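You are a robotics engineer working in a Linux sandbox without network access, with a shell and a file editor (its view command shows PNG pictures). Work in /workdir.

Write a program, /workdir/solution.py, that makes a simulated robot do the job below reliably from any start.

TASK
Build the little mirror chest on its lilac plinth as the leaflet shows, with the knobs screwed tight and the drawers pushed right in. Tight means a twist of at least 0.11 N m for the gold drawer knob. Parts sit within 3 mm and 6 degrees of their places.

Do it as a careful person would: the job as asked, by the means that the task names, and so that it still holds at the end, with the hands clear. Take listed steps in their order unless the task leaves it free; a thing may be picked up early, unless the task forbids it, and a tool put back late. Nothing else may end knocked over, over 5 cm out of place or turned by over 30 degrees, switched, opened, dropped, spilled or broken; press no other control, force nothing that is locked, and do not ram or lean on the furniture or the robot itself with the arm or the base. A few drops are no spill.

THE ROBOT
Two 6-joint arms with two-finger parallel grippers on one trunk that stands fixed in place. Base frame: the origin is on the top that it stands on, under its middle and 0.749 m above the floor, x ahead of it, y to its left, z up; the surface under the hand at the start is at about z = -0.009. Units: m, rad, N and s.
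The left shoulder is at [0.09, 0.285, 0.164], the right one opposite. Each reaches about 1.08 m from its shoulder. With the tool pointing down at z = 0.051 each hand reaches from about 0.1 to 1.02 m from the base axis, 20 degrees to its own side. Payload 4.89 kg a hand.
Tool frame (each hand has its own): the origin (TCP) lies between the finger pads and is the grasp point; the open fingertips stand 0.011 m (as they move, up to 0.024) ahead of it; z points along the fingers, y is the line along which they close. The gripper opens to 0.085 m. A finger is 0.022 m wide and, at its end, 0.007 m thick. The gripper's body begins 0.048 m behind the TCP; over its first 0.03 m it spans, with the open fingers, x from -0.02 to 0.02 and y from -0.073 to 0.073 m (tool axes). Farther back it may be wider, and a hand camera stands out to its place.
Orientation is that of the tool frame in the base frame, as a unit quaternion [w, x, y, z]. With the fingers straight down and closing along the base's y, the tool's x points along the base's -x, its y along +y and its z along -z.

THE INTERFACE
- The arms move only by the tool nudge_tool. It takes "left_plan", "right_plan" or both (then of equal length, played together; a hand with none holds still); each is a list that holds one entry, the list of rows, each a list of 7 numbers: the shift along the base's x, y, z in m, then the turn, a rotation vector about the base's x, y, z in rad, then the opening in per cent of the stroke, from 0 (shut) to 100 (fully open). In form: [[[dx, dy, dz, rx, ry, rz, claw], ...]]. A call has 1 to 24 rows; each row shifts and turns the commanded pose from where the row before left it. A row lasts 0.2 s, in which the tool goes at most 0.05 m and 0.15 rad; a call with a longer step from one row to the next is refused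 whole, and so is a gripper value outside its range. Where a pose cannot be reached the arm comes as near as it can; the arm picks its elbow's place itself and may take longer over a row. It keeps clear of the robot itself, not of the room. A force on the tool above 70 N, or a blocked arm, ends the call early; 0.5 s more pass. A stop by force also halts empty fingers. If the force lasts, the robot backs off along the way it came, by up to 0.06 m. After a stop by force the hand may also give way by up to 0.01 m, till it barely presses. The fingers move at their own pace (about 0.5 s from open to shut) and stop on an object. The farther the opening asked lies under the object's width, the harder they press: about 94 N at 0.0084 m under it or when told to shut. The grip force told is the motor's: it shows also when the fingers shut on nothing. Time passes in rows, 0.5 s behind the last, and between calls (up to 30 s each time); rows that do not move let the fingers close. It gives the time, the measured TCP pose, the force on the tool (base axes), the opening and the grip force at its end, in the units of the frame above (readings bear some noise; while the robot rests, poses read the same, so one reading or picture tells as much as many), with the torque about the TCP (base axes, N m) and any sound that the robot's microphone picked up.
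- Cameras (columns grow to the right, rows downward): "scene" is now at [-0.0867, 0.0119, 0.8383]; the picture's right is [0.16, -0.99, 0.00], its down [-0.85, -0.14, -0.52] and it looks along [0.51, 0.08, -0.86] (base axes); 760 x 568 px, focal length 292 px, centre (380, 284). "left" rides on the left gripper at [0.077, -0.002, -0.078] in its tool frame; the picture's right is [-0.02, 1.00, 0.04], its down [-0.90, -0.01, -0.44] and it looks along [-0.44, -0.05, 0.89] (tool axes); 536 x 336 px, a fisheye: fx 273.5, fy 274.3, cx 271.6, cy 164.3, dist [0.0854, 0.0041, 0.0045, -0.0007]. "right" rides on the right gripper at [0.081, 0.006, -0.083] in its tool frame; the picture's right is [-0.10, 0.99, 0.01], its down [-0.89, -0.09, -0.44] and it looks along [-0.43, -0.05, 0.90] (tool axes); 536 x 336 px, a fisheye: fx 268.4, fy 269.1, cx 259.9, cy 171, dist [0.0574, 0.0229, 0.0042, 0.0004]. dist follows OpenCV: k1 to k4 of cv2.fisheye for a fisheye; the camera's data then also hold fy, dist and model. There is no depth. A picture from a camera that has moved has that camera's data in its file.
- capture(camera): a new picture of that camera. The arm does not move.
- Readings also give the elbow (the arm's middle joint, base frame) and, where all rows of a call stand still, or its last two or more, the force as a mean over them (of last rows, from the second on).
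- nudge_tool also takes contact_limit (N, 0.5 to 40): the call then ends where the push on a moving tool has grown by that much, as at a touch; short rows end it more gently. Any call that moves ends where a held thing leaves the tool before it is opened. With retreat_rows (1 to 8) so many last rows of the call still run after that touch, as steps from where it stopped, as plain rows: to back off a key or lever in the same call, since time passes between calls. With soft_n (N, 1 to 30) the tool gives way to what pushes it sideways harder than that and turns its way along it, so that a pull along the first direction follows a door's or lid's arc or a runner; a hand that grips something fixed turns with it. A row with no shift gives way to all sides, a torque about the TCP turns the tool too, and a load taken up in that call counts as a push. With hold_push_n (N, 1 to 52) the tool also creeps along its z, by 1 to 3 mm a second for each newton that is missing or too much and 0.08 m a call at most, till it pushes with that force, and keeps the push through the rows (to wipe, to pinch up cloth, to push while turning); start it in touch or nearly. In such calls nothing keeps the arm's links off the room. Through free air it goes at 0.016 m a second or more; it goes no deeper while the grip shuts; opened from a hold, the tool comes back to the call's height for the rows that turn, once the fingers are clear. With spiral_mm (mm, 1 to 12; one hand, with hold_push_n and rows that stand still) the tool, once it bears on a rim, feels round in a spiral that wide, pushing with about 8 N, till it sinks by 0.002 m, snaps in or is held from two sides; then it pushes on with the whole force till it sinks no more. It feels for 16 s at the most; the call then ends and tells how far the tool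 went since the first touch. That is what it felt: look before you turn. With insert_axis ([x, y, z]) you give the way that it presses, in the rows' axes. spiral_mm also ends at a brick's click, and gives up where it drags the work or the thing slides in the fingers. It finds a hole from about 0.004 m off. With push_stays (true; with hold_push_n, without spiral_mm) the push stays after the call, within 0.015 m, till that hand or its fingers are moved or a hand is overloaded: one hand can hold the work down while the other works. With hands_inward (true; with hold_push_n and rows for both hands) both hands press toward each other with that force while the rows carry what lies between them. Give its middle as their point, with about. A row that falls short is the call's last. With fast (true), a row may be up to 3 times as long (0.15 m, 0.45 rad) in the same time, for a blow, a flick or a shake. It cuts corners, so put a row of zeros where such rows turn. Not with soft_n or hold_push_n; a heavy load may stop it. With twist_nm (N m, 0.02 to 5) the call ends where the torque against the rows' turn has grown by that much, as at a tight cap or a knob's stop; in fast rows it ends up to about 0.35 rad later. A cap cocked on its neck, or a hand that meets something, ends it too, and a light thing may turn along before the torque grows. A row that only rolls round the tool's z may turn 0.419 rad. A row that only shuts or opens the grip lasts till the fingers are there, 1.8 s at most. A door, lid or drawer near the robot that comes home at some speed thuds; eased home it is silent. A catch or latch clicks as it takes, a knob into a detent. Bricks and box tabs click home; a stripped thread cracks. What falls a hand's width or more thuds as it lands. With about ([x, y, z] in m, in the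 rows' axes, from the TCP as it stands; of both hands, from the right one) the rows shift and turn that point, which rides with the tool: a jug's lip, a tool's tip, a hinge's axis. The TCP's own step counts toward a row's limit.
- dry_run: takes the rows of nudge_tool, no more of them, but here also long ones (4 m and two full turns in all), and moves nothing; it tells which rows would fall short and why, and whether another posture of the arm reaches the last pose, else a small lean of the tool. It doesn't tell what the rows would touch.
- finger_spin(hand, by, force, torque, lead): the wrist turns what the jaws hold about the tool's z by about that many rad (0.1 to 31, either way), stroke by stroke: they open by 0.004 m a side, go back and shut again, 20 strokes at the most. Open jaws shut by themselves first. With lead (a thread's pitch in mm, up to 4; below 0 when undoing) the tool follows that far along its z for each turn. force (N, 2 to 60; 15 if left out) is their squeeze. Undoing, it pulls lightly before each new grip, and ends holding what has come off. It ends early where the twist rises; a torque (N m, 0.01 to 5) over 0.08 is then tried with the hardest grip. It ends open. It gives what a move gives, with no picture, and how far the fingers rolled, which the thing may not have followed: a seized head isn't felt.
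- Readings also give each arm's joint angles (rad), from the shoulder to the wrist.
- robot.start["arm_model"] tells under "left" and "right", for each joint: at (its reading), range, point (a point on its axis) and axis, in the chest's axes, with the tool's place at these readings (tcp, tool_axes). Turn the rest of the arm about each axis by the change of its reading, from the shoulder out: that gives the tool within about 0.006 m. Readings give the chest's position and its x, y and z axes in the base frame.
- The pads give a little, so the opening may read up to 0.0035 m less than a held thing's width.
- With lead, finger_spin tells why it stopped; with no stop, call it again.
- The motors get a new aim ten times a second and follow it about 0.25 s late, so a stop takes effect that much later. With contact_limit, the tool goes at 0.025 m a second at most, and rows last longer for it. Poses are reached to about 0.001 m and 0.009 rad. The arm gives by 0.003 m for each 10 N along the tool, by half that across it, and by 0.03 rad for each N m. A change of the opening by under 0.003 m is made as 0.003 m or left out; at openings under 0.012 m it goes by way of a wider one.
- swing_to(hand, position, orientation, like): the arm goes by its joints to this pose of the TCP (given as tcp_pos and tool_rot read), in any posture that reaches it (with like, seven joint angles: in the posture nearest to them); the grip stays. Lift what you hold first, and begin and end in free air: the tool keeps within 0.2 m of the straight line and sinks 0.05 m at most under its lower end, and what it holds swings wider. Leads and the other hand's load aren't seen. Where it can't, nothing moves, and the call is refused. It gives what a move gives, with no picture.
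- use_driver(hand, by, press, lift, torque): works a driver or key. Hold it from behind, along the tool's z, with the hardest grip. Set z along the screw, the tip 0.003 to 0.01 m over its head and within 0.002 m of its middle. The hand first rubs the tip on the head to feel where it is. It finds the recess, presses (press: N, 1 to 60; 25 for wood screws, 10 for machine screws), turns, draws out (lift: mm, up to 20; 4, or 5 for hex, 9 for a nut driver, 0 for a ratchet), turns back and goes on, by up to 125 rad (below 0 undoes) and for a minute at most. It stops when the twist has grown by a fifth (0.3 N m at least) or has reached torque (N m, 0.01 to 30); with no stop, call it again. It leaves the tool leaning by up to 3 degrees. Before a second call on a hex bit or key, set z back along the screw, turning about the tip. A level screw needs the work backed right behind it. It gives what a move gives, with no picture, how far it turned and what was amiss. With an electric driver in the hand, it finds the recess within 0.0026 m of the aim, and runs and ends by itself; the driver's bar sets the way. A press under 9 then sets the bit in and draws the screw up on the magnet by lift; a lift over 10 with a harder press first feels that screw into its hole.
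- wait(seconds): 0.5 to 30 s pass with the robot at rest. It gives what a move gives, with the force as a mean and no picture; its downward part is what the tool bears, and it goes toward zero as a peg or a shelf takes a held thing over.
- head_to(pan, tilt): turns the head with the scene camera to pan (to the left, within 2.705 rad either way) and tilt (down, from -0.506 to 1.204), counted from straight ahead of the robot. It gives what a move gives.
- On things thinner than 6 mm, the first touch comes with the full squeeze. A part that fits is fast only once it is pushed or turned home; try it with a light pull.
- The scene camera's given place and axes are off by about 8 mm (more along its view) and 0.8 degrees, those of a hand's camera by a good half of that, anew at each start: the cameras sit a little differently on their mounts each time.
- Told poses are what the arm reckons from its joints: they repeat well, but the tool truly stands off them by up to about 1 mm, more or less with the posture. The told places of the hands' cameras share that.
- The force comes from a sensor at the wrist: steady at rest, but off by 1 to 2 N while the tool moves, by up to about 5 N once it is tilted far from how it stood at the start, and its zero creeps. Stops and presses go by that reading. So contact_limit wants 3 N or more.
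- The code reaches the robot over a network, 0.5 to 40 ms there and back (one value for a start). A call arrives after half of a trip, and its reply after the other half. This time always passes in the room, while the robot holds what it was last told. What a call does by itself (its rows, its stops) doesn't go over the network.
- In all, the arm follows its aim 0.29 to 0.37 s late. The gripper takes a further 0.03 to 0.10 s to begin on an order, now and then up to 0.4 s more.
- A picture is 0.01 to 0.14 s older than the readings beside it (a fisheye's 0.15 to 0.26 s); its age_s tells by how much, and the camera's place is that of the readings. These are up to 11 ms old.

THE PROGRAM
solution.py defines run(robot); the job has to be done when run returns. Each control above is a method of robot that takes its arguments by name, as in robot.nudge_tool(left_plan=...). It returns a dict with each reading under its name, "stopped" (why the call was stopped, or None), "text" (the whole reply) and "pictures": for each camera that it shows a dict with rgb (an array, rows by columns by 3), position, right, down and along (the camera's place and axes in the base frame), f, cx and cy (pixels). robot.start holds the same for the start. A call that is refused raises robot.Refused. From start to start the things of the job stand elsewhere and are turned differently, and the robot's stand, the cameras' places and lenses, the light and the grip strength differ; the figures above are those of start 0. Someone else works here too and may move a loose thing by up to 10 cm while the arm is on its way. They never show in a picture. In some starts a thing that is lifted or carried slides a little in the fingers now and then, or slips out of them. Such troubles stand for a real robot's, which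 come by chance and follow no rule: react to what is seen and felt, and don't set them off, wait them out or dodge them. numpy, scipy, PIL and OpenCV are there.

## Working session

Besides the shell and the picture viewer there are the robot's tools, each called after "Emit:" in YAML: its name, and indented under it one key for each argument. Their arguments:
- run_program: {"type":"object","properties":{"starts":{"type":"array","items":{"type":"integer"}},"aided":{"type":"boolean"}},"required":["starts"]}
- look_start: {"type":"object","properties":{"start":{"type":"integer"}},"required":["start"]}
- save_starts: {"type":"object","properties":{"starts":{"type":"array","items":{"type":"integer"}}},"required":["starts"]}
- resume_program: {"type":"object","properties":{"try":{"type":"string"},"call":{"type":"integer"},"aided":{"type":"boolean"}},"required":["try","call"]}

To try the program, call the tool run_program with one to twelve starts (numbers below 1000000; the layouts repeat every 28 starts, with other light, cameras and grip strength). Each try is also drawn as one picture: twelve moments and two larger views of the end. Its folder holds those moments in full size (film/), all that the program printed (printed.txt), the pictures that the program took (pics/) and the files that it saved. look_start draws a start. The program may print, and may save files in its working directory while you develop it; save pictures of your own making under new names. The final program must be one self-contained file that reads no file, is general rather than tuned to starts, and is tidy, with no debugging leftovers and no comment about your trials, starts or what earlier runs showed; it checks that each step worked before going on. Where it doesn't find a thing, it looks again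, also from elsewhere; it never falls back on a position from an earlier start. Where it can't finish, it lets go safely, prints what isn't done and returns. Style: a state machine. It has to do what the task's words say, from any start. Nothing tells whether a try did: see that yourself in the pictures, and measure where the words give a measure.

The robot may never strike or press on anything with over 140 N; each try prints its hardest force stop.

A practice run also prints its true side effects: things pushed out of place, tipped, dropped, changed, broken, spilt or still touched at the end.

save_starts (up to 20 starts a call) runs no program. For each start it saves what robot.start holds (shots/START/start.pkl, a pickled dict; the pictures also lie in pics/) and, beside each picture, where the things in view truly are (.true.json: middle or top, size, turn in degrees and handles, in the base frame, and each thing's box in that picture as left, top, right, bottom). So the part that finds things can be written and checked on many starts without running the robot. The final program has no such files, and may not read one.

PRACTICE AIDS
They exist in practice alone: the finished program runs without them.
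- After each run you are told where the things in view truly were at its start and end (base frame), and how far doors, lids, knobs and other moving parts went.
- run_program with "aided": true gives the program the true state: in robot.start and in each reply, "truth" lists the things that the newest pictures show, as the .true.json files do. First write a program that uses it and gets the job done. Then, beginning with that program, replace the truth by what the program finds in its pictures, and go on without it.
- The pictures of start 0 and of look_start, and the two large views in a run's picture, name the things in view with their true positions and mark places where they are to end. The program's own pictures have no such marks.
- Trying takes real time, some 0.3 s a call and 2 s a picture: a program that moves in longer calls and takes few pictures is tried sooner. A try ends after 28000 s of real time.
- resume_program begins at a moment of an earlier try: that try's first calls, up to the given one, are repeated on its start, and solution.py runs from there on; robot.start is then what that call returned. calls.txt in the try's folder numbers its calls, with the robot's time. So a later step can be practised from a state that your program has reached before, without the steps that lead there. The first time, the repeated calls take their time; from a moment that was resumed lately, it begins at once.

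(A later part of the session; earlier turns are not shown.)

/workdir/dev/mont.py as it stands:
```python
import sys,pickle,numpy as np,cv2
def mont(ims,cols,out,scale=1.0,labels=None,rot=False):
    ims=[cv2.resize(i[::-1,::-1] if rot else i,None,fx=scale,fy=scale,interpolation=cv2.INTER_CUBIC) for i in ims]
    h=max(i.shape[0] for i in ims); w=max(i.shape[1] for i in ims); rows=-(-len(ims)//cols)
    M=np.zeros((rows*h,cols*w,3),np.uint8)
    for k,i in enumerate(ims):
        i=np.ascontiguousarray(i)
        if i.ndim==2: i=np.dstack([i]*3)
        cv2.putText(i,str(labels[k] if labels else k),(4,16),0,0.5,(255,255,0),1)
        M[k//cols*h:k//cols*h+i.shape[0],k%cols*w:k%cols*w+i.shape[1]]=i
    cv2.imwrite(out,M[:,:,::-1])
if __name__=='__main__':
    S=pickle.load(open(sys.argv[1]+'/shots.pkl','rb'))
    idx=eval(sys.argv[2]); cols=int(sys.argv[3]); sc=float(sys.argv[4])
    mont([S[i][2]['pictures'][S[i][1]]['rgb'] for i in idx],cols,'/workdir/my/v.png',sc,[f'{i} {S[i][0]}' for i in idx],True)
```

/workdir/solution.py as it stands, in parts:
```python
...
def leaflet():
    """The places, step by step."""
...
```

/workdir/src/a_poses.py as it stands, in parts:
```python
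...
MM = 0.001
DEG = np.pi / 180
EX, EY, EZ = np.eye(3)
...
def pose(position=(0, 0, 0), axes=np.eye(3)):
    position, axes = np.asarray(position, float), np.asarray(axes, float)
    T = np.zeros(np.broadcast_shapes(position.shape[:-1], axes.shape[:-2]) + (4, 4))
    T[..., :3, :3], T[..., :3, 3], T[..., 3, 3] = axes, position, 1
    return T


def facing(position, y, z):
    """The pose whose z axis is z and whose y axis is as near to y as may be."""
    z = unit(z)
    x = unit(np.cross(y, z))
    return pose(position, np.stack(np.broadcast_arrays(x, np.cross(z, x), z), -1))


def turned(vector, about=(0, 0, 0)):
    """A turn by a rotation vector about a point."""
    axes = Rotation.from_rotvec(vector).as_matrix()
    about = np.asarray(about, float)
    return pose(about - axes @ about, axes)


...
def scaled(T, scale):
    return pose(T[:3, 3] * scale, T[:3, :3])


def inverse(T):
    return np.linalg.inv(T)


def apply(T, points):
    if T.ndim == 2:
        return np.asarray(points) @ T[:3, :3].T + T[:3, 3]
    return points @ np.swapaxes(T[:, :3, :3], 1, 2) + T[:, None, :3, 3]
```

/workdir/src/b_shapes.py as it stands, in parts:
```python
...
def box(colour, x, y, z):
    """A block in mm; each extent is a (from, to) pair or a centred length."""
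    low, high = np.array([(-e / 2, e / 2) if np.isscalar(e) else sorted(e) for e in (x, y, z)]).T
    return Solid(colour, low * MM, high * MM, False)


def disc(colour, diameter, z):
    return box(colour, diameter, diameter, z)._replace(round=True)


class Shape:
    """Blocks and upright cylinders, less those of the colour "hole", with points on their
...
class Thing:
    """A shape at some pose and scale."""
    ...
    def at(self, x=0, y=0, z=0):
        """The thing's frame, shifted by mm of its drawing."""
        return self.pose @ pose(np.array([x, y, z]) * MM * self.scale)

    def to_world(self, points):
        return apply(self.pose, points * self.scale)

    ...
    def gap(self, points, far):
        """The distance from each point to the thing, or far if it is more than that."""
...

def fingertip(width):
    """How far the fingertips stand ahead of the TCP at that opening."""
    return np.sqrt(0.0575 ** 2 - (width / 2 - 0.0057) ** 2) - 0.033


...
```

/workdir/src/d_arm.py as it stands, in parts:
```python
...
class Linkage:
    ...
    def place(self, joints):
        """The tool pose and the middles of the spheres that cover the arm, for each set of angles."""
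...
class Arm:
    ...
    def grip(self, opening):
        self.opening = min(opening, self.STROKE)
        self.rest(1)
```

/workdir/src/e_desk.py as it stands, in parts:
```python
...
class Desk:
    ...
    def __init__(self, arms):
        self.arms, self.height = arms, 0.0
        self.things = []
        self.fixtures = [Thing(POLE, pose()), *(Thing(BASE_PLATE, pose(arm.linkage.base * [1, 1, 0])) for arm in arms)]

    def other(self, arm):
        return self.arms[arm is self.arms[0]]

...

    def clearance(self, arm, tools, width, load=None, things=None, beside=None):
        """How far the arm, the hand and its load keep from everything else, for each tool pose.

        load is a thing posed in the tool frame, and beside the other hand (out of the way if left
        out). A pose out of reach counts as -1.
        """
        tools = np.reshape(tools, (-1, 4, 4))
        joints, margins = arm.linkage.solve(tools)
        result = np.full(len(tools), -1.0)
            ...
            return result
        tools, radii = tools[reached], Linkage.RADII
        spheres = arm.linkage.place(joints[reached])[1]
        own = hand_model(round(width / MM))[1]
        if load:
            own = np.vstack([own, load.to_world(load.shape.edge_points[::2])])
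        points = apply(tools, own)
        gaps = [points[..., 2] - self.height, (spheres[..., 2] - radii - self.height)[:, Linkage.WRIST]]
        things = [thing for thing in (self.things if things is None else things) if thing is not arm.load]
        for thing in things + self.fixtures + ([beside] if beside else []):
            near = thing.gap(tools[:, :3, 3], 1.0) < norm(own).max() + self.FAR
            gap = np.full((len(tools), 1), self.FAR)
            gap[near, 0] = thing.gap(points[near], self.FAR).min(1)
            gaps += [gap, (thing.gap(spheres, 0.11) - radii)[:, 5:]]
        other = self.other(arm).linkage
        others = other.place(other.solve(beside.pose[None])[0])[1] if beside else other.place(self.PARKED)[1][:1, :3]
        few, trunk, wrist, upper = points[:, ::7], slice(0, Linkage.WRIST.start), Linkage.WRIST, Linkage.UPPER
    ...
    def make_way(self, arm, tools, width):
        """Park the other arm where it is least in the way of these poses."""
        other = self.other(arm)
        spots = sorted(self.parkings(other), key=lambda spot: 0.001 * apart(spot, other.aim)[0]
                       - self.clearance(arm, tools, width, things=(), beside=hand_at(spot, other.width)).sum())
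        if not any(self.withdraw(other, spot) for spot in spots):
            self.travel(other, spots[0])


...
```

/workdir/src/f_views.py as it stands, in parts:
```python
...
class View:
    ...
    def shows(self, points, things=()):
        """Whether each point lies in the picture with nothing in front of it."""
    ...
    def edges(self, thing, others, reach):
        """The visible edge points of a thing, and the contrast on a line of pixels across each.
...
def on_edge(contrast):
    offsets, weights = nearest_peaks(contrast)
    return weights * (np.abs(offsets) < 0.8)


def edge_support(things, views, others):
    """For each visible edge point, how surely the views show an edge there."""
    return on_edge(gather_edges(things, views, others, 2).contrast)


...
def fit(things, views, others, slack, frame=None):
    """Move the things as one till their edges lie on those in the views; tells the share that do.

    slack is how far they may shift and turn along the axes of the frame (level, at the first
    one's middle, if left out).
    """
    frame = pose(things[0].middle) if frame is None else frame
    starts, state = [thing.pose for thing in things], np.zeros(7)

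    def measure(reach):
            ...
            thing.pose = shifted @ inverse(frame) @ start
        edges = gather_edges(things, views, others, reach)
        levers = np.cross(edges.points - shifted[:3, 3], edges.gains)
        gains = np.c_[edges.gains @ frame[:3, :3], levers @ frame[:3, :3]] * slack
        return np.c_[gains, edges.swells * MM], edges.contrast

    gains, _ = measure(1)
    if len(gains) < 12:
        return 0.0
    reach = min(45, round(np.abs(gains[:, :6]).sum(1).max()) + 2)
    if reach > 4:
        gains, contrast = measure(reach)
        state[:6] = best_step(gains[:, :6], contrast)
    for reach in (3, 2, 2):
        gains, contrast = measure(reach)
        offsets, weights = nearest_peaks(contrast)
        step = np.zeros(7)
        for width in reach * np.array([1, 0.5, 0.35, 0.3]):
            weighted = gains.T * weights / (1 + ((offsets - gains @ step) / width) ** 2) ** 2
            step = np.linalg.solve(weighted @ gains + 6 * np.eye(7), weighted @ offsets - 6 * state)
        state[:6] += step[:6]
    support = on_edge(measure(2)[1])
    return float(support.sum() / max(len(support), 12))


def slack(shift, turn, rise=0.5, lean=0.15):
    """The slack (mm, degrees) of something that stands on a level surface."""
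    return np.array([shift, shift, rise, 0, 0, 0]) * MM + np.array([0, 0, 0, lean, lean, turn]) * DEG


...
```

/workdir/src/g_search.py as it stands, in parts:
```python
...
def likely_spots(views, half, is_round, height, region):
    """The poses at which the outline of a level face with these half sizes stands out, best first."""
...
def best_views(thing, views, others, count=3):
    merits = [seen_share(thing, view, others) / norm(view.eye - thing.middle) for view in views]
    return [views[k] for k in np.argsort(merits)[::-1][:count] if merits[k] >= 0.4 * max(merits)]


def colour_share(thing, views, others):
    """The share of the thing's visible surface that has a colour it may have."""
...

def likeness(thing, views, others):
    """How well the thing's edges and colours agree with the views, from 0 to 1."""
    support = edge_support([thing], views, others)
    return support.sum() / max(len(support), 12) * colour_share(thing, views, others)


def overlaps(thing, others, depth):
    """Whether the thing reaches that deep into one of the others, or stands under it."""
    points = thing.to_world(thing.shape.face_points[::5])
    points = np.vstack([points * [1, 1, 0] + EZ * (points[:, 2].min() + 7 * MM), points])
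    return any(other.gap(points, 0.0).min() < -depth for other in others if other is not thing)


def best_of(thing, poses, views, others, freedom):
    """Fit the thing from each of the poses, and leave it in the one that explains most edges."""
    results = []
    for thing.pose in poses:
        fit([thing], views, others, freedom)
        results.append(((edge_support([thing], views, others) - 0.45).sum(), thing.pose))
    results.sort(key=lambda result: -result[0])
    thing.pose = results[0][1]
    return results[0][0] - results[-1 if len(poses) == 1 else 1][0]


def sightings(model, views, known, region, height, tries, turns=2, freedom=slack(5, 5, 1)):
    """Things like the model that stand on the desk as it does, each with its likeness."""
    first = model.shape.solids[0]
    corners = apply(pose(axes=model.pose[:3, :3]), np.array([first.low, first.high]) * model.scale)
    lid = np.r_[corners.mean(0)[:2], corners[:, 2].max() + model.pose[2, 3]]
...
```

View /workdir/my/v.png

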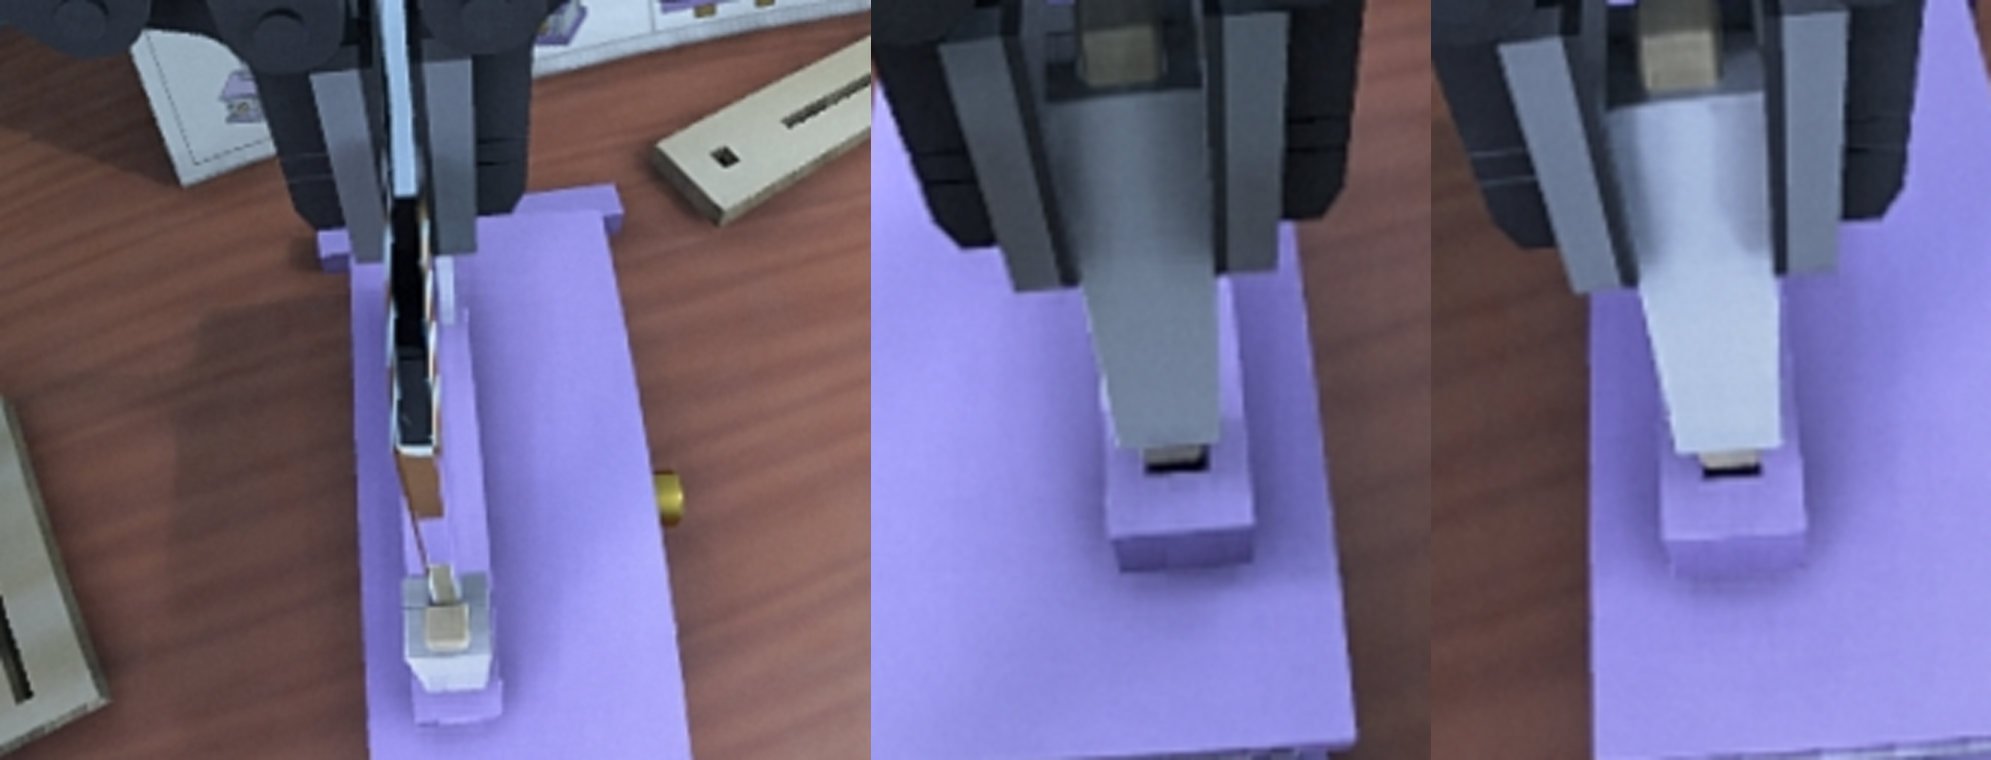

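```bash
cd /workdir && cat dev/collect.py | cut -c1-260 && cat dev/lib.py | cut -c1-260
```

```text
import pickle,time
def run(robot):
    link=Link(robot); arms=[Arm(link,s) for s in SIDES]; desk=Desk(arms); shots=[]
    truth={t['name']:t for t in robot.start['truth']}
    pl=np.array(truth['lilac chest plinth']['centre'])
    mount={}
    for a in arms:
        P=robot.start['pictures'][a.side]; mount[a]=inverse(a.tool)@facing(P['position'],P['down'],P['along'])
    def shot(h,name):
        link.call('wait',seconds=.7); r=dict(link.readings); r.update(robot.capture(camera=h)); shots.append((name,h,r))
    for a in arms: a.glide(desk.parking(a))
    link.call('head_to',pan=0.,tilt=1.05); shot('scene','scene')
    foot=min(.5,truth['acrylic mirror pane']['centre'][0]+.06) if 'acrylic mirror pane' in truth else .45
    desk.walls=[Thing(Shape([box('white',(0,300),1400,(0,350))],None),pose([foot,0,0])@turned(EY*.55)),Thing(Shape([box('white',(0,300),2000,2000)],None),pose([foot+.19,0,0])),Thing(Shape([box('white',2000,(595,900),2000)],None),pose())]
    def go(a,T,name):
        try: desk.travel(a,T); shot(a.side,name)
        except Trouble as e: print(name,e,link.readings['text'][-200:] if 'short' in str(e) else '')
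    for a in arms:
        m=a.linkage.mirror
        for k,(eye,tgt) in enumerate((((.28,-.35),(.25,-.37)),((.36,-.36),(.50,-.39)),((.36,-.16),(.42,-.16)),((.27,0),(.29,-.02)),((.14,-.12),(.13,-.13)))):
            eye=np.r_[eye,.34]*m; tgt=np.r_[tgt,0]*m
            go(a,facing(eye,(eye-a.linkage.base)*[1,1,0],tgt-eye)@inverse(mount[a]),'survey')
        az=np.arctan2(*(pl-a.linkage.base)[1::-1])
        for k,(tilt,lean,roll,d,right,down) in enumerate(((0,0,-130,.24,0,5),(30,-90,-110,.24,15,5),(30,180,-70,.24,-20,10),(0,0,-45,.21,25,10),(35,-90,0,.24,0,0),(0,0,0,.32,0,-15),(40,180,0,.22,0,15),(25,0,20,.22,-25,-10),(35,90,45,.24,10,15),(0,0,80,.21,-15,
            for shrink in(1,.7,.4,0):
                z=-(np.cos(tilt*shrink*DEG)*EZ+np.sin(tilt*shrink*DEG)*heading(az+m[1]*lean*DEG))
                T=facing([0,0,0],heading(az+m[1]*(roll-15)*DEG+np.pi/2),z); C=T@mount[a]
                ray=C[:3,:3]@unit([np.tan(right*DEG),np.tan(down*DEG),1])
                T=desk.lifted(pose(pl-d*ray-C[:3,3])@T,.115,a.width)
                if desk.clearance(a,T,a.width)[0]>.015: go(a,T,'cal%d'%k); break
            else: print('no room',a.side,k)
        pickle.dump(shots,open("shots.pkl","wb")); desk.park(a)
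    pickle.dump(shots,open('shots.pkl','wb'))
import sys,os,pickle,json,glob,time
os.environ['OMP_NUM_THREADS']='1'; sys.path.insert(0,'/workdir/dev'); os.chdir('/workdir')
for _f in sorted(glob.glob('/workdir/src/*.py')): exec(compile(open(_f).read(),_f,'exec'))
from mont import mont
from fake import truth_of,Fake
np.set_printoptions(suppress=True,linewidth=200)
def show(T): return np.round(T[:3,3]*1000,2).tolist()+np.round(Rotation.from_matrix(T[:3,:3]).as_euler('xyz',degrees=True),2).tolist()
def views_of(path,start):
    S=pickle.load(open(path,'rb')); st=pickle.load(open(f'shots/{start}/start.pkl','rb')); cams={h:Camera() for h in(*SIDES,'scene')}; V=[]
    class R: pass
    R.start=st; link=Link(R); arms=[Arm(link,s) for s in SIDES]
    for n,h,r in S:
        link.readings.update(r); v=View(r['pictures'][h],cams[h],[hand_at(a.tool,a.width) if a.side!=h else Thing(Shape(finger_solids(a.width),None),a.tool) for a in arms],np.vstack([a.spheres for a in arms])); v.name=n; v.side=h; V.append(v)
        if h in SIDES: v.tool=arms[SIDES.index(h)].tool
    return V
KEYS={'plinth':PLINTH,'short':SHORT_WALL,'long':LONG_WALL,'chest top':TOP,'floral':DRAWER,'post':POST,'pane':PANE,'rail':RAIL,'knob':KNOB}
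def true_things(start):
    T=truth_of(start); s=[t for t in T if 'plinth' in t['name']][0]['size'][0]/.21; out=[]
    for t in T:
        for k,sh in KEYS.items():
            if k in t['name']: o=Thing(sh,pose([*t['centre'][:2],t['foot_top_z'][0]])@turned(EZ*t['yaw']*DEG),s); o.key=k; out.append(o)
    return out
def draw(view,things,k=2,others=()):
    im=cv2.resize(np.asarray(view.picture['rgb']),None,fx=k,fy=k,interpolation=cv2.INTER_CUBIC)
    for t in things:
        for u in view.edges(t,[*things,*others],1).pixels: cv2.circle(im,tuple(int(x) for x in np.round(((u+.5)*k-.5)*8)),6,(0,255,0),-1,cv2.LINE_AA,3)
    return im
def crop(view,thing,things,size=300,pad=1.25,marks=True):
    u=view.project(thing.to_world(thing.shape.edge_points)); c=(u.min(0)+u.max(0))/2; k=size/max(np.ptp(u,axis=0).max()*pad,20)
    M=np.array([[k,0,size/2-k*c[0]],[0,k,size/2-k*c[1]]]); im=cv2.warpAffine(np.asarray(view.picture['rgb']),M,(size,size),flags=cv2.INTER_CUBIC)
    if marks:
        for u in view.edges(thing,things,1).pixels: cv2.circle(im,tuple(int(x) for x in np.round((M[:,:2]@u+M[:,2])*8)),6,(0,255,0),-1,cv2.LINE_AA,3)
    return im
def calibrated(s):
    """views of run 013 with calibrated cameras, and true things refined"""
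    V=views_of(f'runs/013_start{s}/shots.pkl',s); T=true_things(s); t=[t for t in T if t.key=='plinth'][0]; f=f'my/cal013_{s}.pkl'; cams={v.side:v.camera for v in V}
    if not os.path.exists(f):
        calibrate(t,[v for v in V if v.name[:3] in('cal','sce')])
        for o in T:
            if o is not t: o.scale=t.scale; fit([o],V[1:],T,slack(2,2,1.5,.2))
        pickle.dump(({k:vars(c) for k,c in cams.items()},[(o.pose,o.scale) for o in T]),open(f,'wb'))
    C,P=pickle.load(open(f,'rb'))
    for k in C: vars(cams[k]).update(C[k])
    for o,(p,sc) in zip(T,P): o.pose,o.scale=p,sc
    return V,T,t
def with_racks(T):
    by={t.key:t for t in T}; lw=by['long']; side=np.sign(lw.to_own(by['short'].middle)[1]); R=[Thing(WALL_RACK,lw.at(0,side*54.7,-5),lw.scale),Thing(POST_RACK,by['pane'].at(0,0,-5),lw.scale)]
    R[0].key,R[1].key='wrack','prack'; return T+R
```

```bash
cd /workdir && cp -r src /tmp/src_old && mkdir -p old && cp -r src old/src_021 && cat > src/c_parts.py <<'EOF'


# ------------------------------------------------------------------ the kit, in mm at scale 1

WALL_XS, BAY_XS, POST_XS = (-94.5, -31.5, 31.5, 94.5), (-63, 0, 63), (-56, 56)


def slots(z):
    return [box("hole", 197, (33.5, 41.5), z)] + [box("hole", (x - 4, x + 4), (-40.5, 30.5), z) for x in WALL_XS]


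PLINTH = Shape([box("lilac", 209.7, 93.7, (3.2, 16)), *slots((9, 16))])
LONG_WALL = Shape([box("white", 196, 7, (0, 57))], rounding=1.3 * MM)
SHORT_WALL = Shape([box("white", 7, 70, (0, 57))], 2 * MM, 1.3 * MM)
TOP = Shape([box("lilac", 209.7, 93.8, (0, 8)), box("lilac", 143.8, (8.1, 31.9), (8, 26)), *slots((0, 4))]
            + [box("hole", (x - 5.45, x + 5.45), (14.55, 25.45), (13, 26)) for x in POST_XS])
DRAWER = Shape([box("wood", 53, (-22, 19), (0, 71)), box("white", 54, 44, (66, 72)),
                disc("steel", 5, (72, 80)), box("hole", 47, (-19, 19), (3, 66))], 2 * MM, 0.4 * MM)
KNOB = Shape([disc("gold", 20.3, (7, 17.8)), disc("gold", 14.7, (0, 7))], 1.5 * MM, 1.5 * MM)
POST = Shape([box("white", 16, 16, (12, 84)), box("hole", (2, 8), 6.2, (12, 84)),
              box("wood", (-6, 1), 7, (84, 91)), box("wood", 10, 10, (0, 12))], 2 * MM, 0.5 * MM)
PANE = Shape([box("mirror", 107, 5, (0, 71))], rounding=0.6 * MM)
RAIL = Shape([box("lilac", 140, 18, (0, 16)), box("pink", 30, 8, (16, 41.6))], rounding=0.5 * MM)

Kind = namedtuple("Kind", "name shape twins turns grips tips depth short", defaults=[0.0])
Kind.__doc__ = """A sort of part.

twins: the turns after which it is the same; turns: in how many ways round it has the same
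outline from above; tips: its points that enter the seat first; depth: how far they go in;
short: how far before its place the hand has to let go.
"""
Grip = namedtuple("Grip", "site width depth tilt cost")
TILTS = (0, 15, -15, 30, -30, 45, -45)


def grips(site, closing, width, depth, tilts=TILTS, flips=(1, -1), pointing=-EZ):
    """Ways to pinch a part at a site, with the fingers reaching that deep past it (all in mm).

    The fingers point as given, turned about the closing line by each of the tilts (degrees).
    """
    return [Grip(facing(np.array(site) * MM, flip * closing, turned(closing * tilt * DEG)[:3, :3] @ pointing),
                 width * MM, depth * MM, tilt * DEG, abs(tilt - tilts[0]) / 15)
            for tilt in tilts for flip in flips]


def twins(shape, *axes, steps=2):
    return [pose()] + [turned(axis * 2 * np.pi * k / steps, shape.middle) for axis in axes for k in range(1, steps)]


def tips(xs, ys):
    return np.array(list(itertools.product(xs, ys, [0]))) * MM


KINDS = {kind.name: kind for kind in (
    Kind("top", TOP, twins(TOP), 2, grips((0, 20, 26), EY, 24, 15, TILTS[:5]),
         np.vstack([tips(WALL_XS, (-40, 30)), tips((-98, 98), [37.5])]), 4 * MM),
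    Kind("long wall", LONG_WALL, twins(LONG_WALL, EX, EY, EZ), 1, grips((0, 0, 57), EY, 7, 28),
         tips((-98, 98), [0]), 7 * MM),
    Kind("short wall", SHORT_WALL, twins(SHORT_WALL, EX, EY, EZ), 1, grips((0, 0, 57), EX, 7, 28),
         tips([0], (-35, 35)), 7 * MM),
    Kind("drawer", DRAWER, twins(DRAWER), 2,
         grips((0, 0, 69), -EX, 54, 16, (45, 35, 55, 25, 65)) + grips((0, 0, 69), EX, 54, 16, TILTS[:3]),
         tips((-26.5, 26.5), [0]), 74 * MM, 28 * MM),
    Kind("pane", PANE, twins(PANE, EX, EY, EZ), 1, grips((0, 0, 71), EY, 5, 28),
         tips((-53.5, 53.5), [0]), 72 * MM),
    Kind("rail", RAIL, twins(RAIL, EZ), 1, grips((0, 0, 16), EY, 18, 13, TILTS[:5]),
         tips((-58.5, 58.5), [0]), 7 * MM),
    Kind("post", POST, twins(POST), 4, grips((0, 0, 84), EY, 16, 28) + grips((0, 0, 84), EX, 16, 28),
         tips((-5, 5), (-5, 5)), 12 * MM),
    Kind("knob", KNOB, twins(KNOB, EZ, steps=12), 1,
         grips((0, 0, 18), EX, 21, 15.3, (55, 45), [1]) + grips((0, 0, 18), EX, 21, 15, [0], [1]),
         tips([0], [0]), 8 * MM, 5 * MM))}
DRAWER_PUSHES = grips((0, -14, 72), -EX, 31, 0, (45, 35, 55))


class Part(Thing):
    """A part of the kit."""

    def __init__(self, kind, where, scale):
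        super().__init__(kind.shape, where, scale)
        self.kind = kind

    @property
    def twins(self):
        return np.array([scaled(twin, self.scale) for twin in self.kind.twins])

    def tool_for(self, grip):
        """The tool's pose in the part's frame."""
        reach = (grip.depth * self.scale - 11 * MM * abs(np.sin(grip.tilt))) / np.cos(grip.tilt)
        return scaled(grip.site, self.scale) @ pose(EZ * (reach - fingertip(grip.width * self.scale)))


RACKS = {Shape([box("wood", 230, 150, (0, 14))]):
         [("long wall", 0, -54.7)] + [("short wall", x, 27.2) for x in (-84, -28, 28, 84)],
         Shape([box("wood", 250, 50, (0, 14))]): [("pane", 0, 0), ("post", -100, 0), ("post", 100, 0)]}


def full_rack(shape, scale):
    """A rack, followed by the parts that come in it."""
    rack = Thing(shape, pose(), scale)
    return [rack] + [Part(KINDS[name], rack.at(x, y, 5), scale) for name, x, y in RACKS[shape]]


class Place:
    """Where a part belongs, in the plinth's frame. It goes in against its own z axis."""

    def __init__(self, kind, position, y=EY, z=EZ):
        self.kind, self.pose, self.part = KINDS[kind], facing(np.array(position) * MM, y, z), None


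class Chest:
    """The plinth and the places on it, in the order of the leaflet."""

    def __init__(self, plinth):
        self.plinth = plinth
        self.places = [Place("long wall", (0, 37.5, 9)),
                       *(Place("short wall", (x, -5, 9)) for x in WALL_XS),
                       Place("top", (0, 0, 62)),
                       *(Place("drawer", (x, 34, 38), EZ, -EY) for x in BAY_XS),
                       *(Place("knob", (x, -38, 38), EZ, -EY) for x in BAY_XS),
                       *(Place("post", (x, 20, 76), -np.sign(x) * EY) for x in POST_XS),
                       Place("pane", (0, 20, 88)),
                       Place("rail", (0, 20, 160))]

    @property
    def scale(self):
        return self.plinth.scale

    @property
    def things(self):
        return [self.plinth] + [place.part for place in self.places if place.part]

    @property
    def open(self):
        return [place for place in self.places if not place.part]

    def named(self, name):
        return [place for place in self.places if place.kind.name == name]

    def goal(self, place):
        return self.plinth.pose @ scaled(place.pose, self.scale)

    def model(self, place):
        """A part as it is to sit in its place."""
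        return Part(place.kind, self.goal(place), self.scale)

    def mouths(self, place):
        """The points where a part's tips enter, and the things that these lie on."""
        points = apply(scaled(place.pose, self.scale), (place.kind.tips + EZ * place.kind.depth) * self.scale)
        frames = [pose()] + [scaled(other.pose, self.scale) for other in self.places if other.part]
        things = self.things
        nearest = np.argmin([thing.gap(apply(self.plinth.pose, points), 1.0) for thing in things], 0)
        return (np.array([apply(things[k].pose @ inverse(frames[k]), point) for k, point in zip(nearest, points)]),
                [things[k] for k in set(nearest)])
EOF
python3 - <<'EOF'
import re
def sub(p,a,b):
    p='/workdir/src/'+p; s=open(p).read(); assert s.count(a)==1,(p,a,s.count(a)); open(p,'w').write(s.replace(a,b))
sub('a_poses.py','''def inverse(T):''','''def levelled(T, height):
    """The nearest upright pose at that height."""
    return facing((*T[:2, 3], height), T[:3, 1], EZ)


def inverse(T):''')
sub('b_shapes.py','''    def to_world(self, points):''','''    def placed(self, where):
        """A copy of the thing at another pose."""
        other = copy.copy(self)
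        other.pose = where
        return other

    def to_world(self, points):''')
sub('b_shapes.py','''def fingertip(width):''','''def move_all(things, move):
    for thing in things:
        thing.pose = move @ thing.pose


def fingertip(width):''')
# desk
sub('e_desk.py','''    def other(self, arm):''','''    def among(self, things):
        """The desk as it would be with just these things on it."""
        desk = copy.copy(self)
        desk.things = list(things)
        return desk

    def without(self, *things):
        return self.among(thing for thing in self.things if thing not in things)

    def other(self, arm):''')
sub('e_desk.py','load=None, things=None, beside=None):','load=None, beside=None):')
sub('e_desk.py','(self.things if things is None else things)','self.things')
sub('e_desk.py','self.clearance(arm, tools, width, things=(), beside=','self.among([]).clearance(arm, tools, width, beside=')
# fit
sub('f_views.py','''"""Move the things as one till their edges lie on those in the views; tells the share that do.''','''"""Move the things as one till their edges lie on those in the views; gives their edge support.''')
sub('f_views.py','''        return 0.0
    reach''','''        return np.zeros(0)
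    reach''')
sub('f_views.py','''    support = on_edge(measure(2)[1])
    return float(support.sum() / max(len(support), 12))
''','''    return on_edge(measure(2)[1])


def share(support):
    return float(support.sum() / max(len(support), 12))


def locate(things, views, others, slacks, frame=None, moves=(pose(),)):
    """Fit the things after each of the moves, with ever more slack till a fit is good.

    They are left where they explain most edges. Tells the share of their edges that was seen there.
    """
    start, results = things[0].pose, []
    for k, freedom in enumerate(slacks):
        for move in moves:
            move_all(things, move @ start @ inverse(things[0].pose))
            support = fit(things, views, others, freedom, frame)
            results.append(((support - 0.45 - 0.03 * k).sum(), share(support), things[0].pose))
        _, seen, best = max(results, key=lambda result: result[0])
        if seen > 0.72:
            break
    move_all(things, best @ inverse(things[0].pose))
    return seen


def spins(point, count):
    """Evenly spread turns about the upright through a point."""
    return [turned(EZ * 2 * np.pi * k / count, point) for k in range(count)]
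''')
s=open('/workdir/src/g_search.py').read()
s=s[:s.index('def likeness(')]+'''def likeness(thing, views, others):
    """How well the thing's edges and colours agree with the views, from 0 to 1."""
    return share(edge_support([thing], views, others)) * colour_share(thing, views, others)


def overlaps(thing, others, depth):
    """Whether the thing reaches that deep into one of the others, or stands under it."""
    points = thing.to_world(thing.shape.face_points[::5])
    points = np.vstack([points * [1, 1, 0] + EZ * (points[:, 2].min() + 7 * MM), points])
    return any(other.gap(points, 0.1).min() < -depth for other in others if other is not thing)


def sightings(models, views, desk, region, tries, turns=2, freedom=slack(5, 5, 1)):
    """Copies of a group of things, fitted where the outline of the first one's main block shows.

    The models stand square to the axes, as they would on a desk at height zero.
    """
    first = models[0].shape.solids[0]
    corners = models[0].to_world(np.array([first.low, first.high]))
    lid = np.r_[corners.mean(0)[:2], corners[:, 2].max()]
    spots = likely_spots(views, np.ptp(corners, axis=0)[:2] / 2, first.round, desk.height + lid[2], region)
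    for spot in spots[:12 * tries]:
        things = [model.placed(spot @ pose(-lid) @ model.pose) for model in models]
        if tries and not overlaps(things[0], desk.things + desk.fixtures, 3 * MM):
            locate(things, best_views(things[0], views, desk.things), desk.things, [freedom], moves=spins(spot[:3, 3], turns))
            tries -= 1
            yield things
'''
open('/workdir/src/g_search.py','w').write(s)
EOF
cat > /tmp/t.py <<'EOF'
import glob
exec(''.join(open(f).read() for f in sorted(glob.glob('/workdir/src/[a-g]*.py'))))
p=Part(KINDS['knob'],pose(),1.)
print([p.tool_for(g)[2,0].round(2) for g in p.kind.grips])
EOF
python3 /tmp/t.py
```

```text
[np.float64(0.82), np.float64(0.71), np.float64(0.0)]
```

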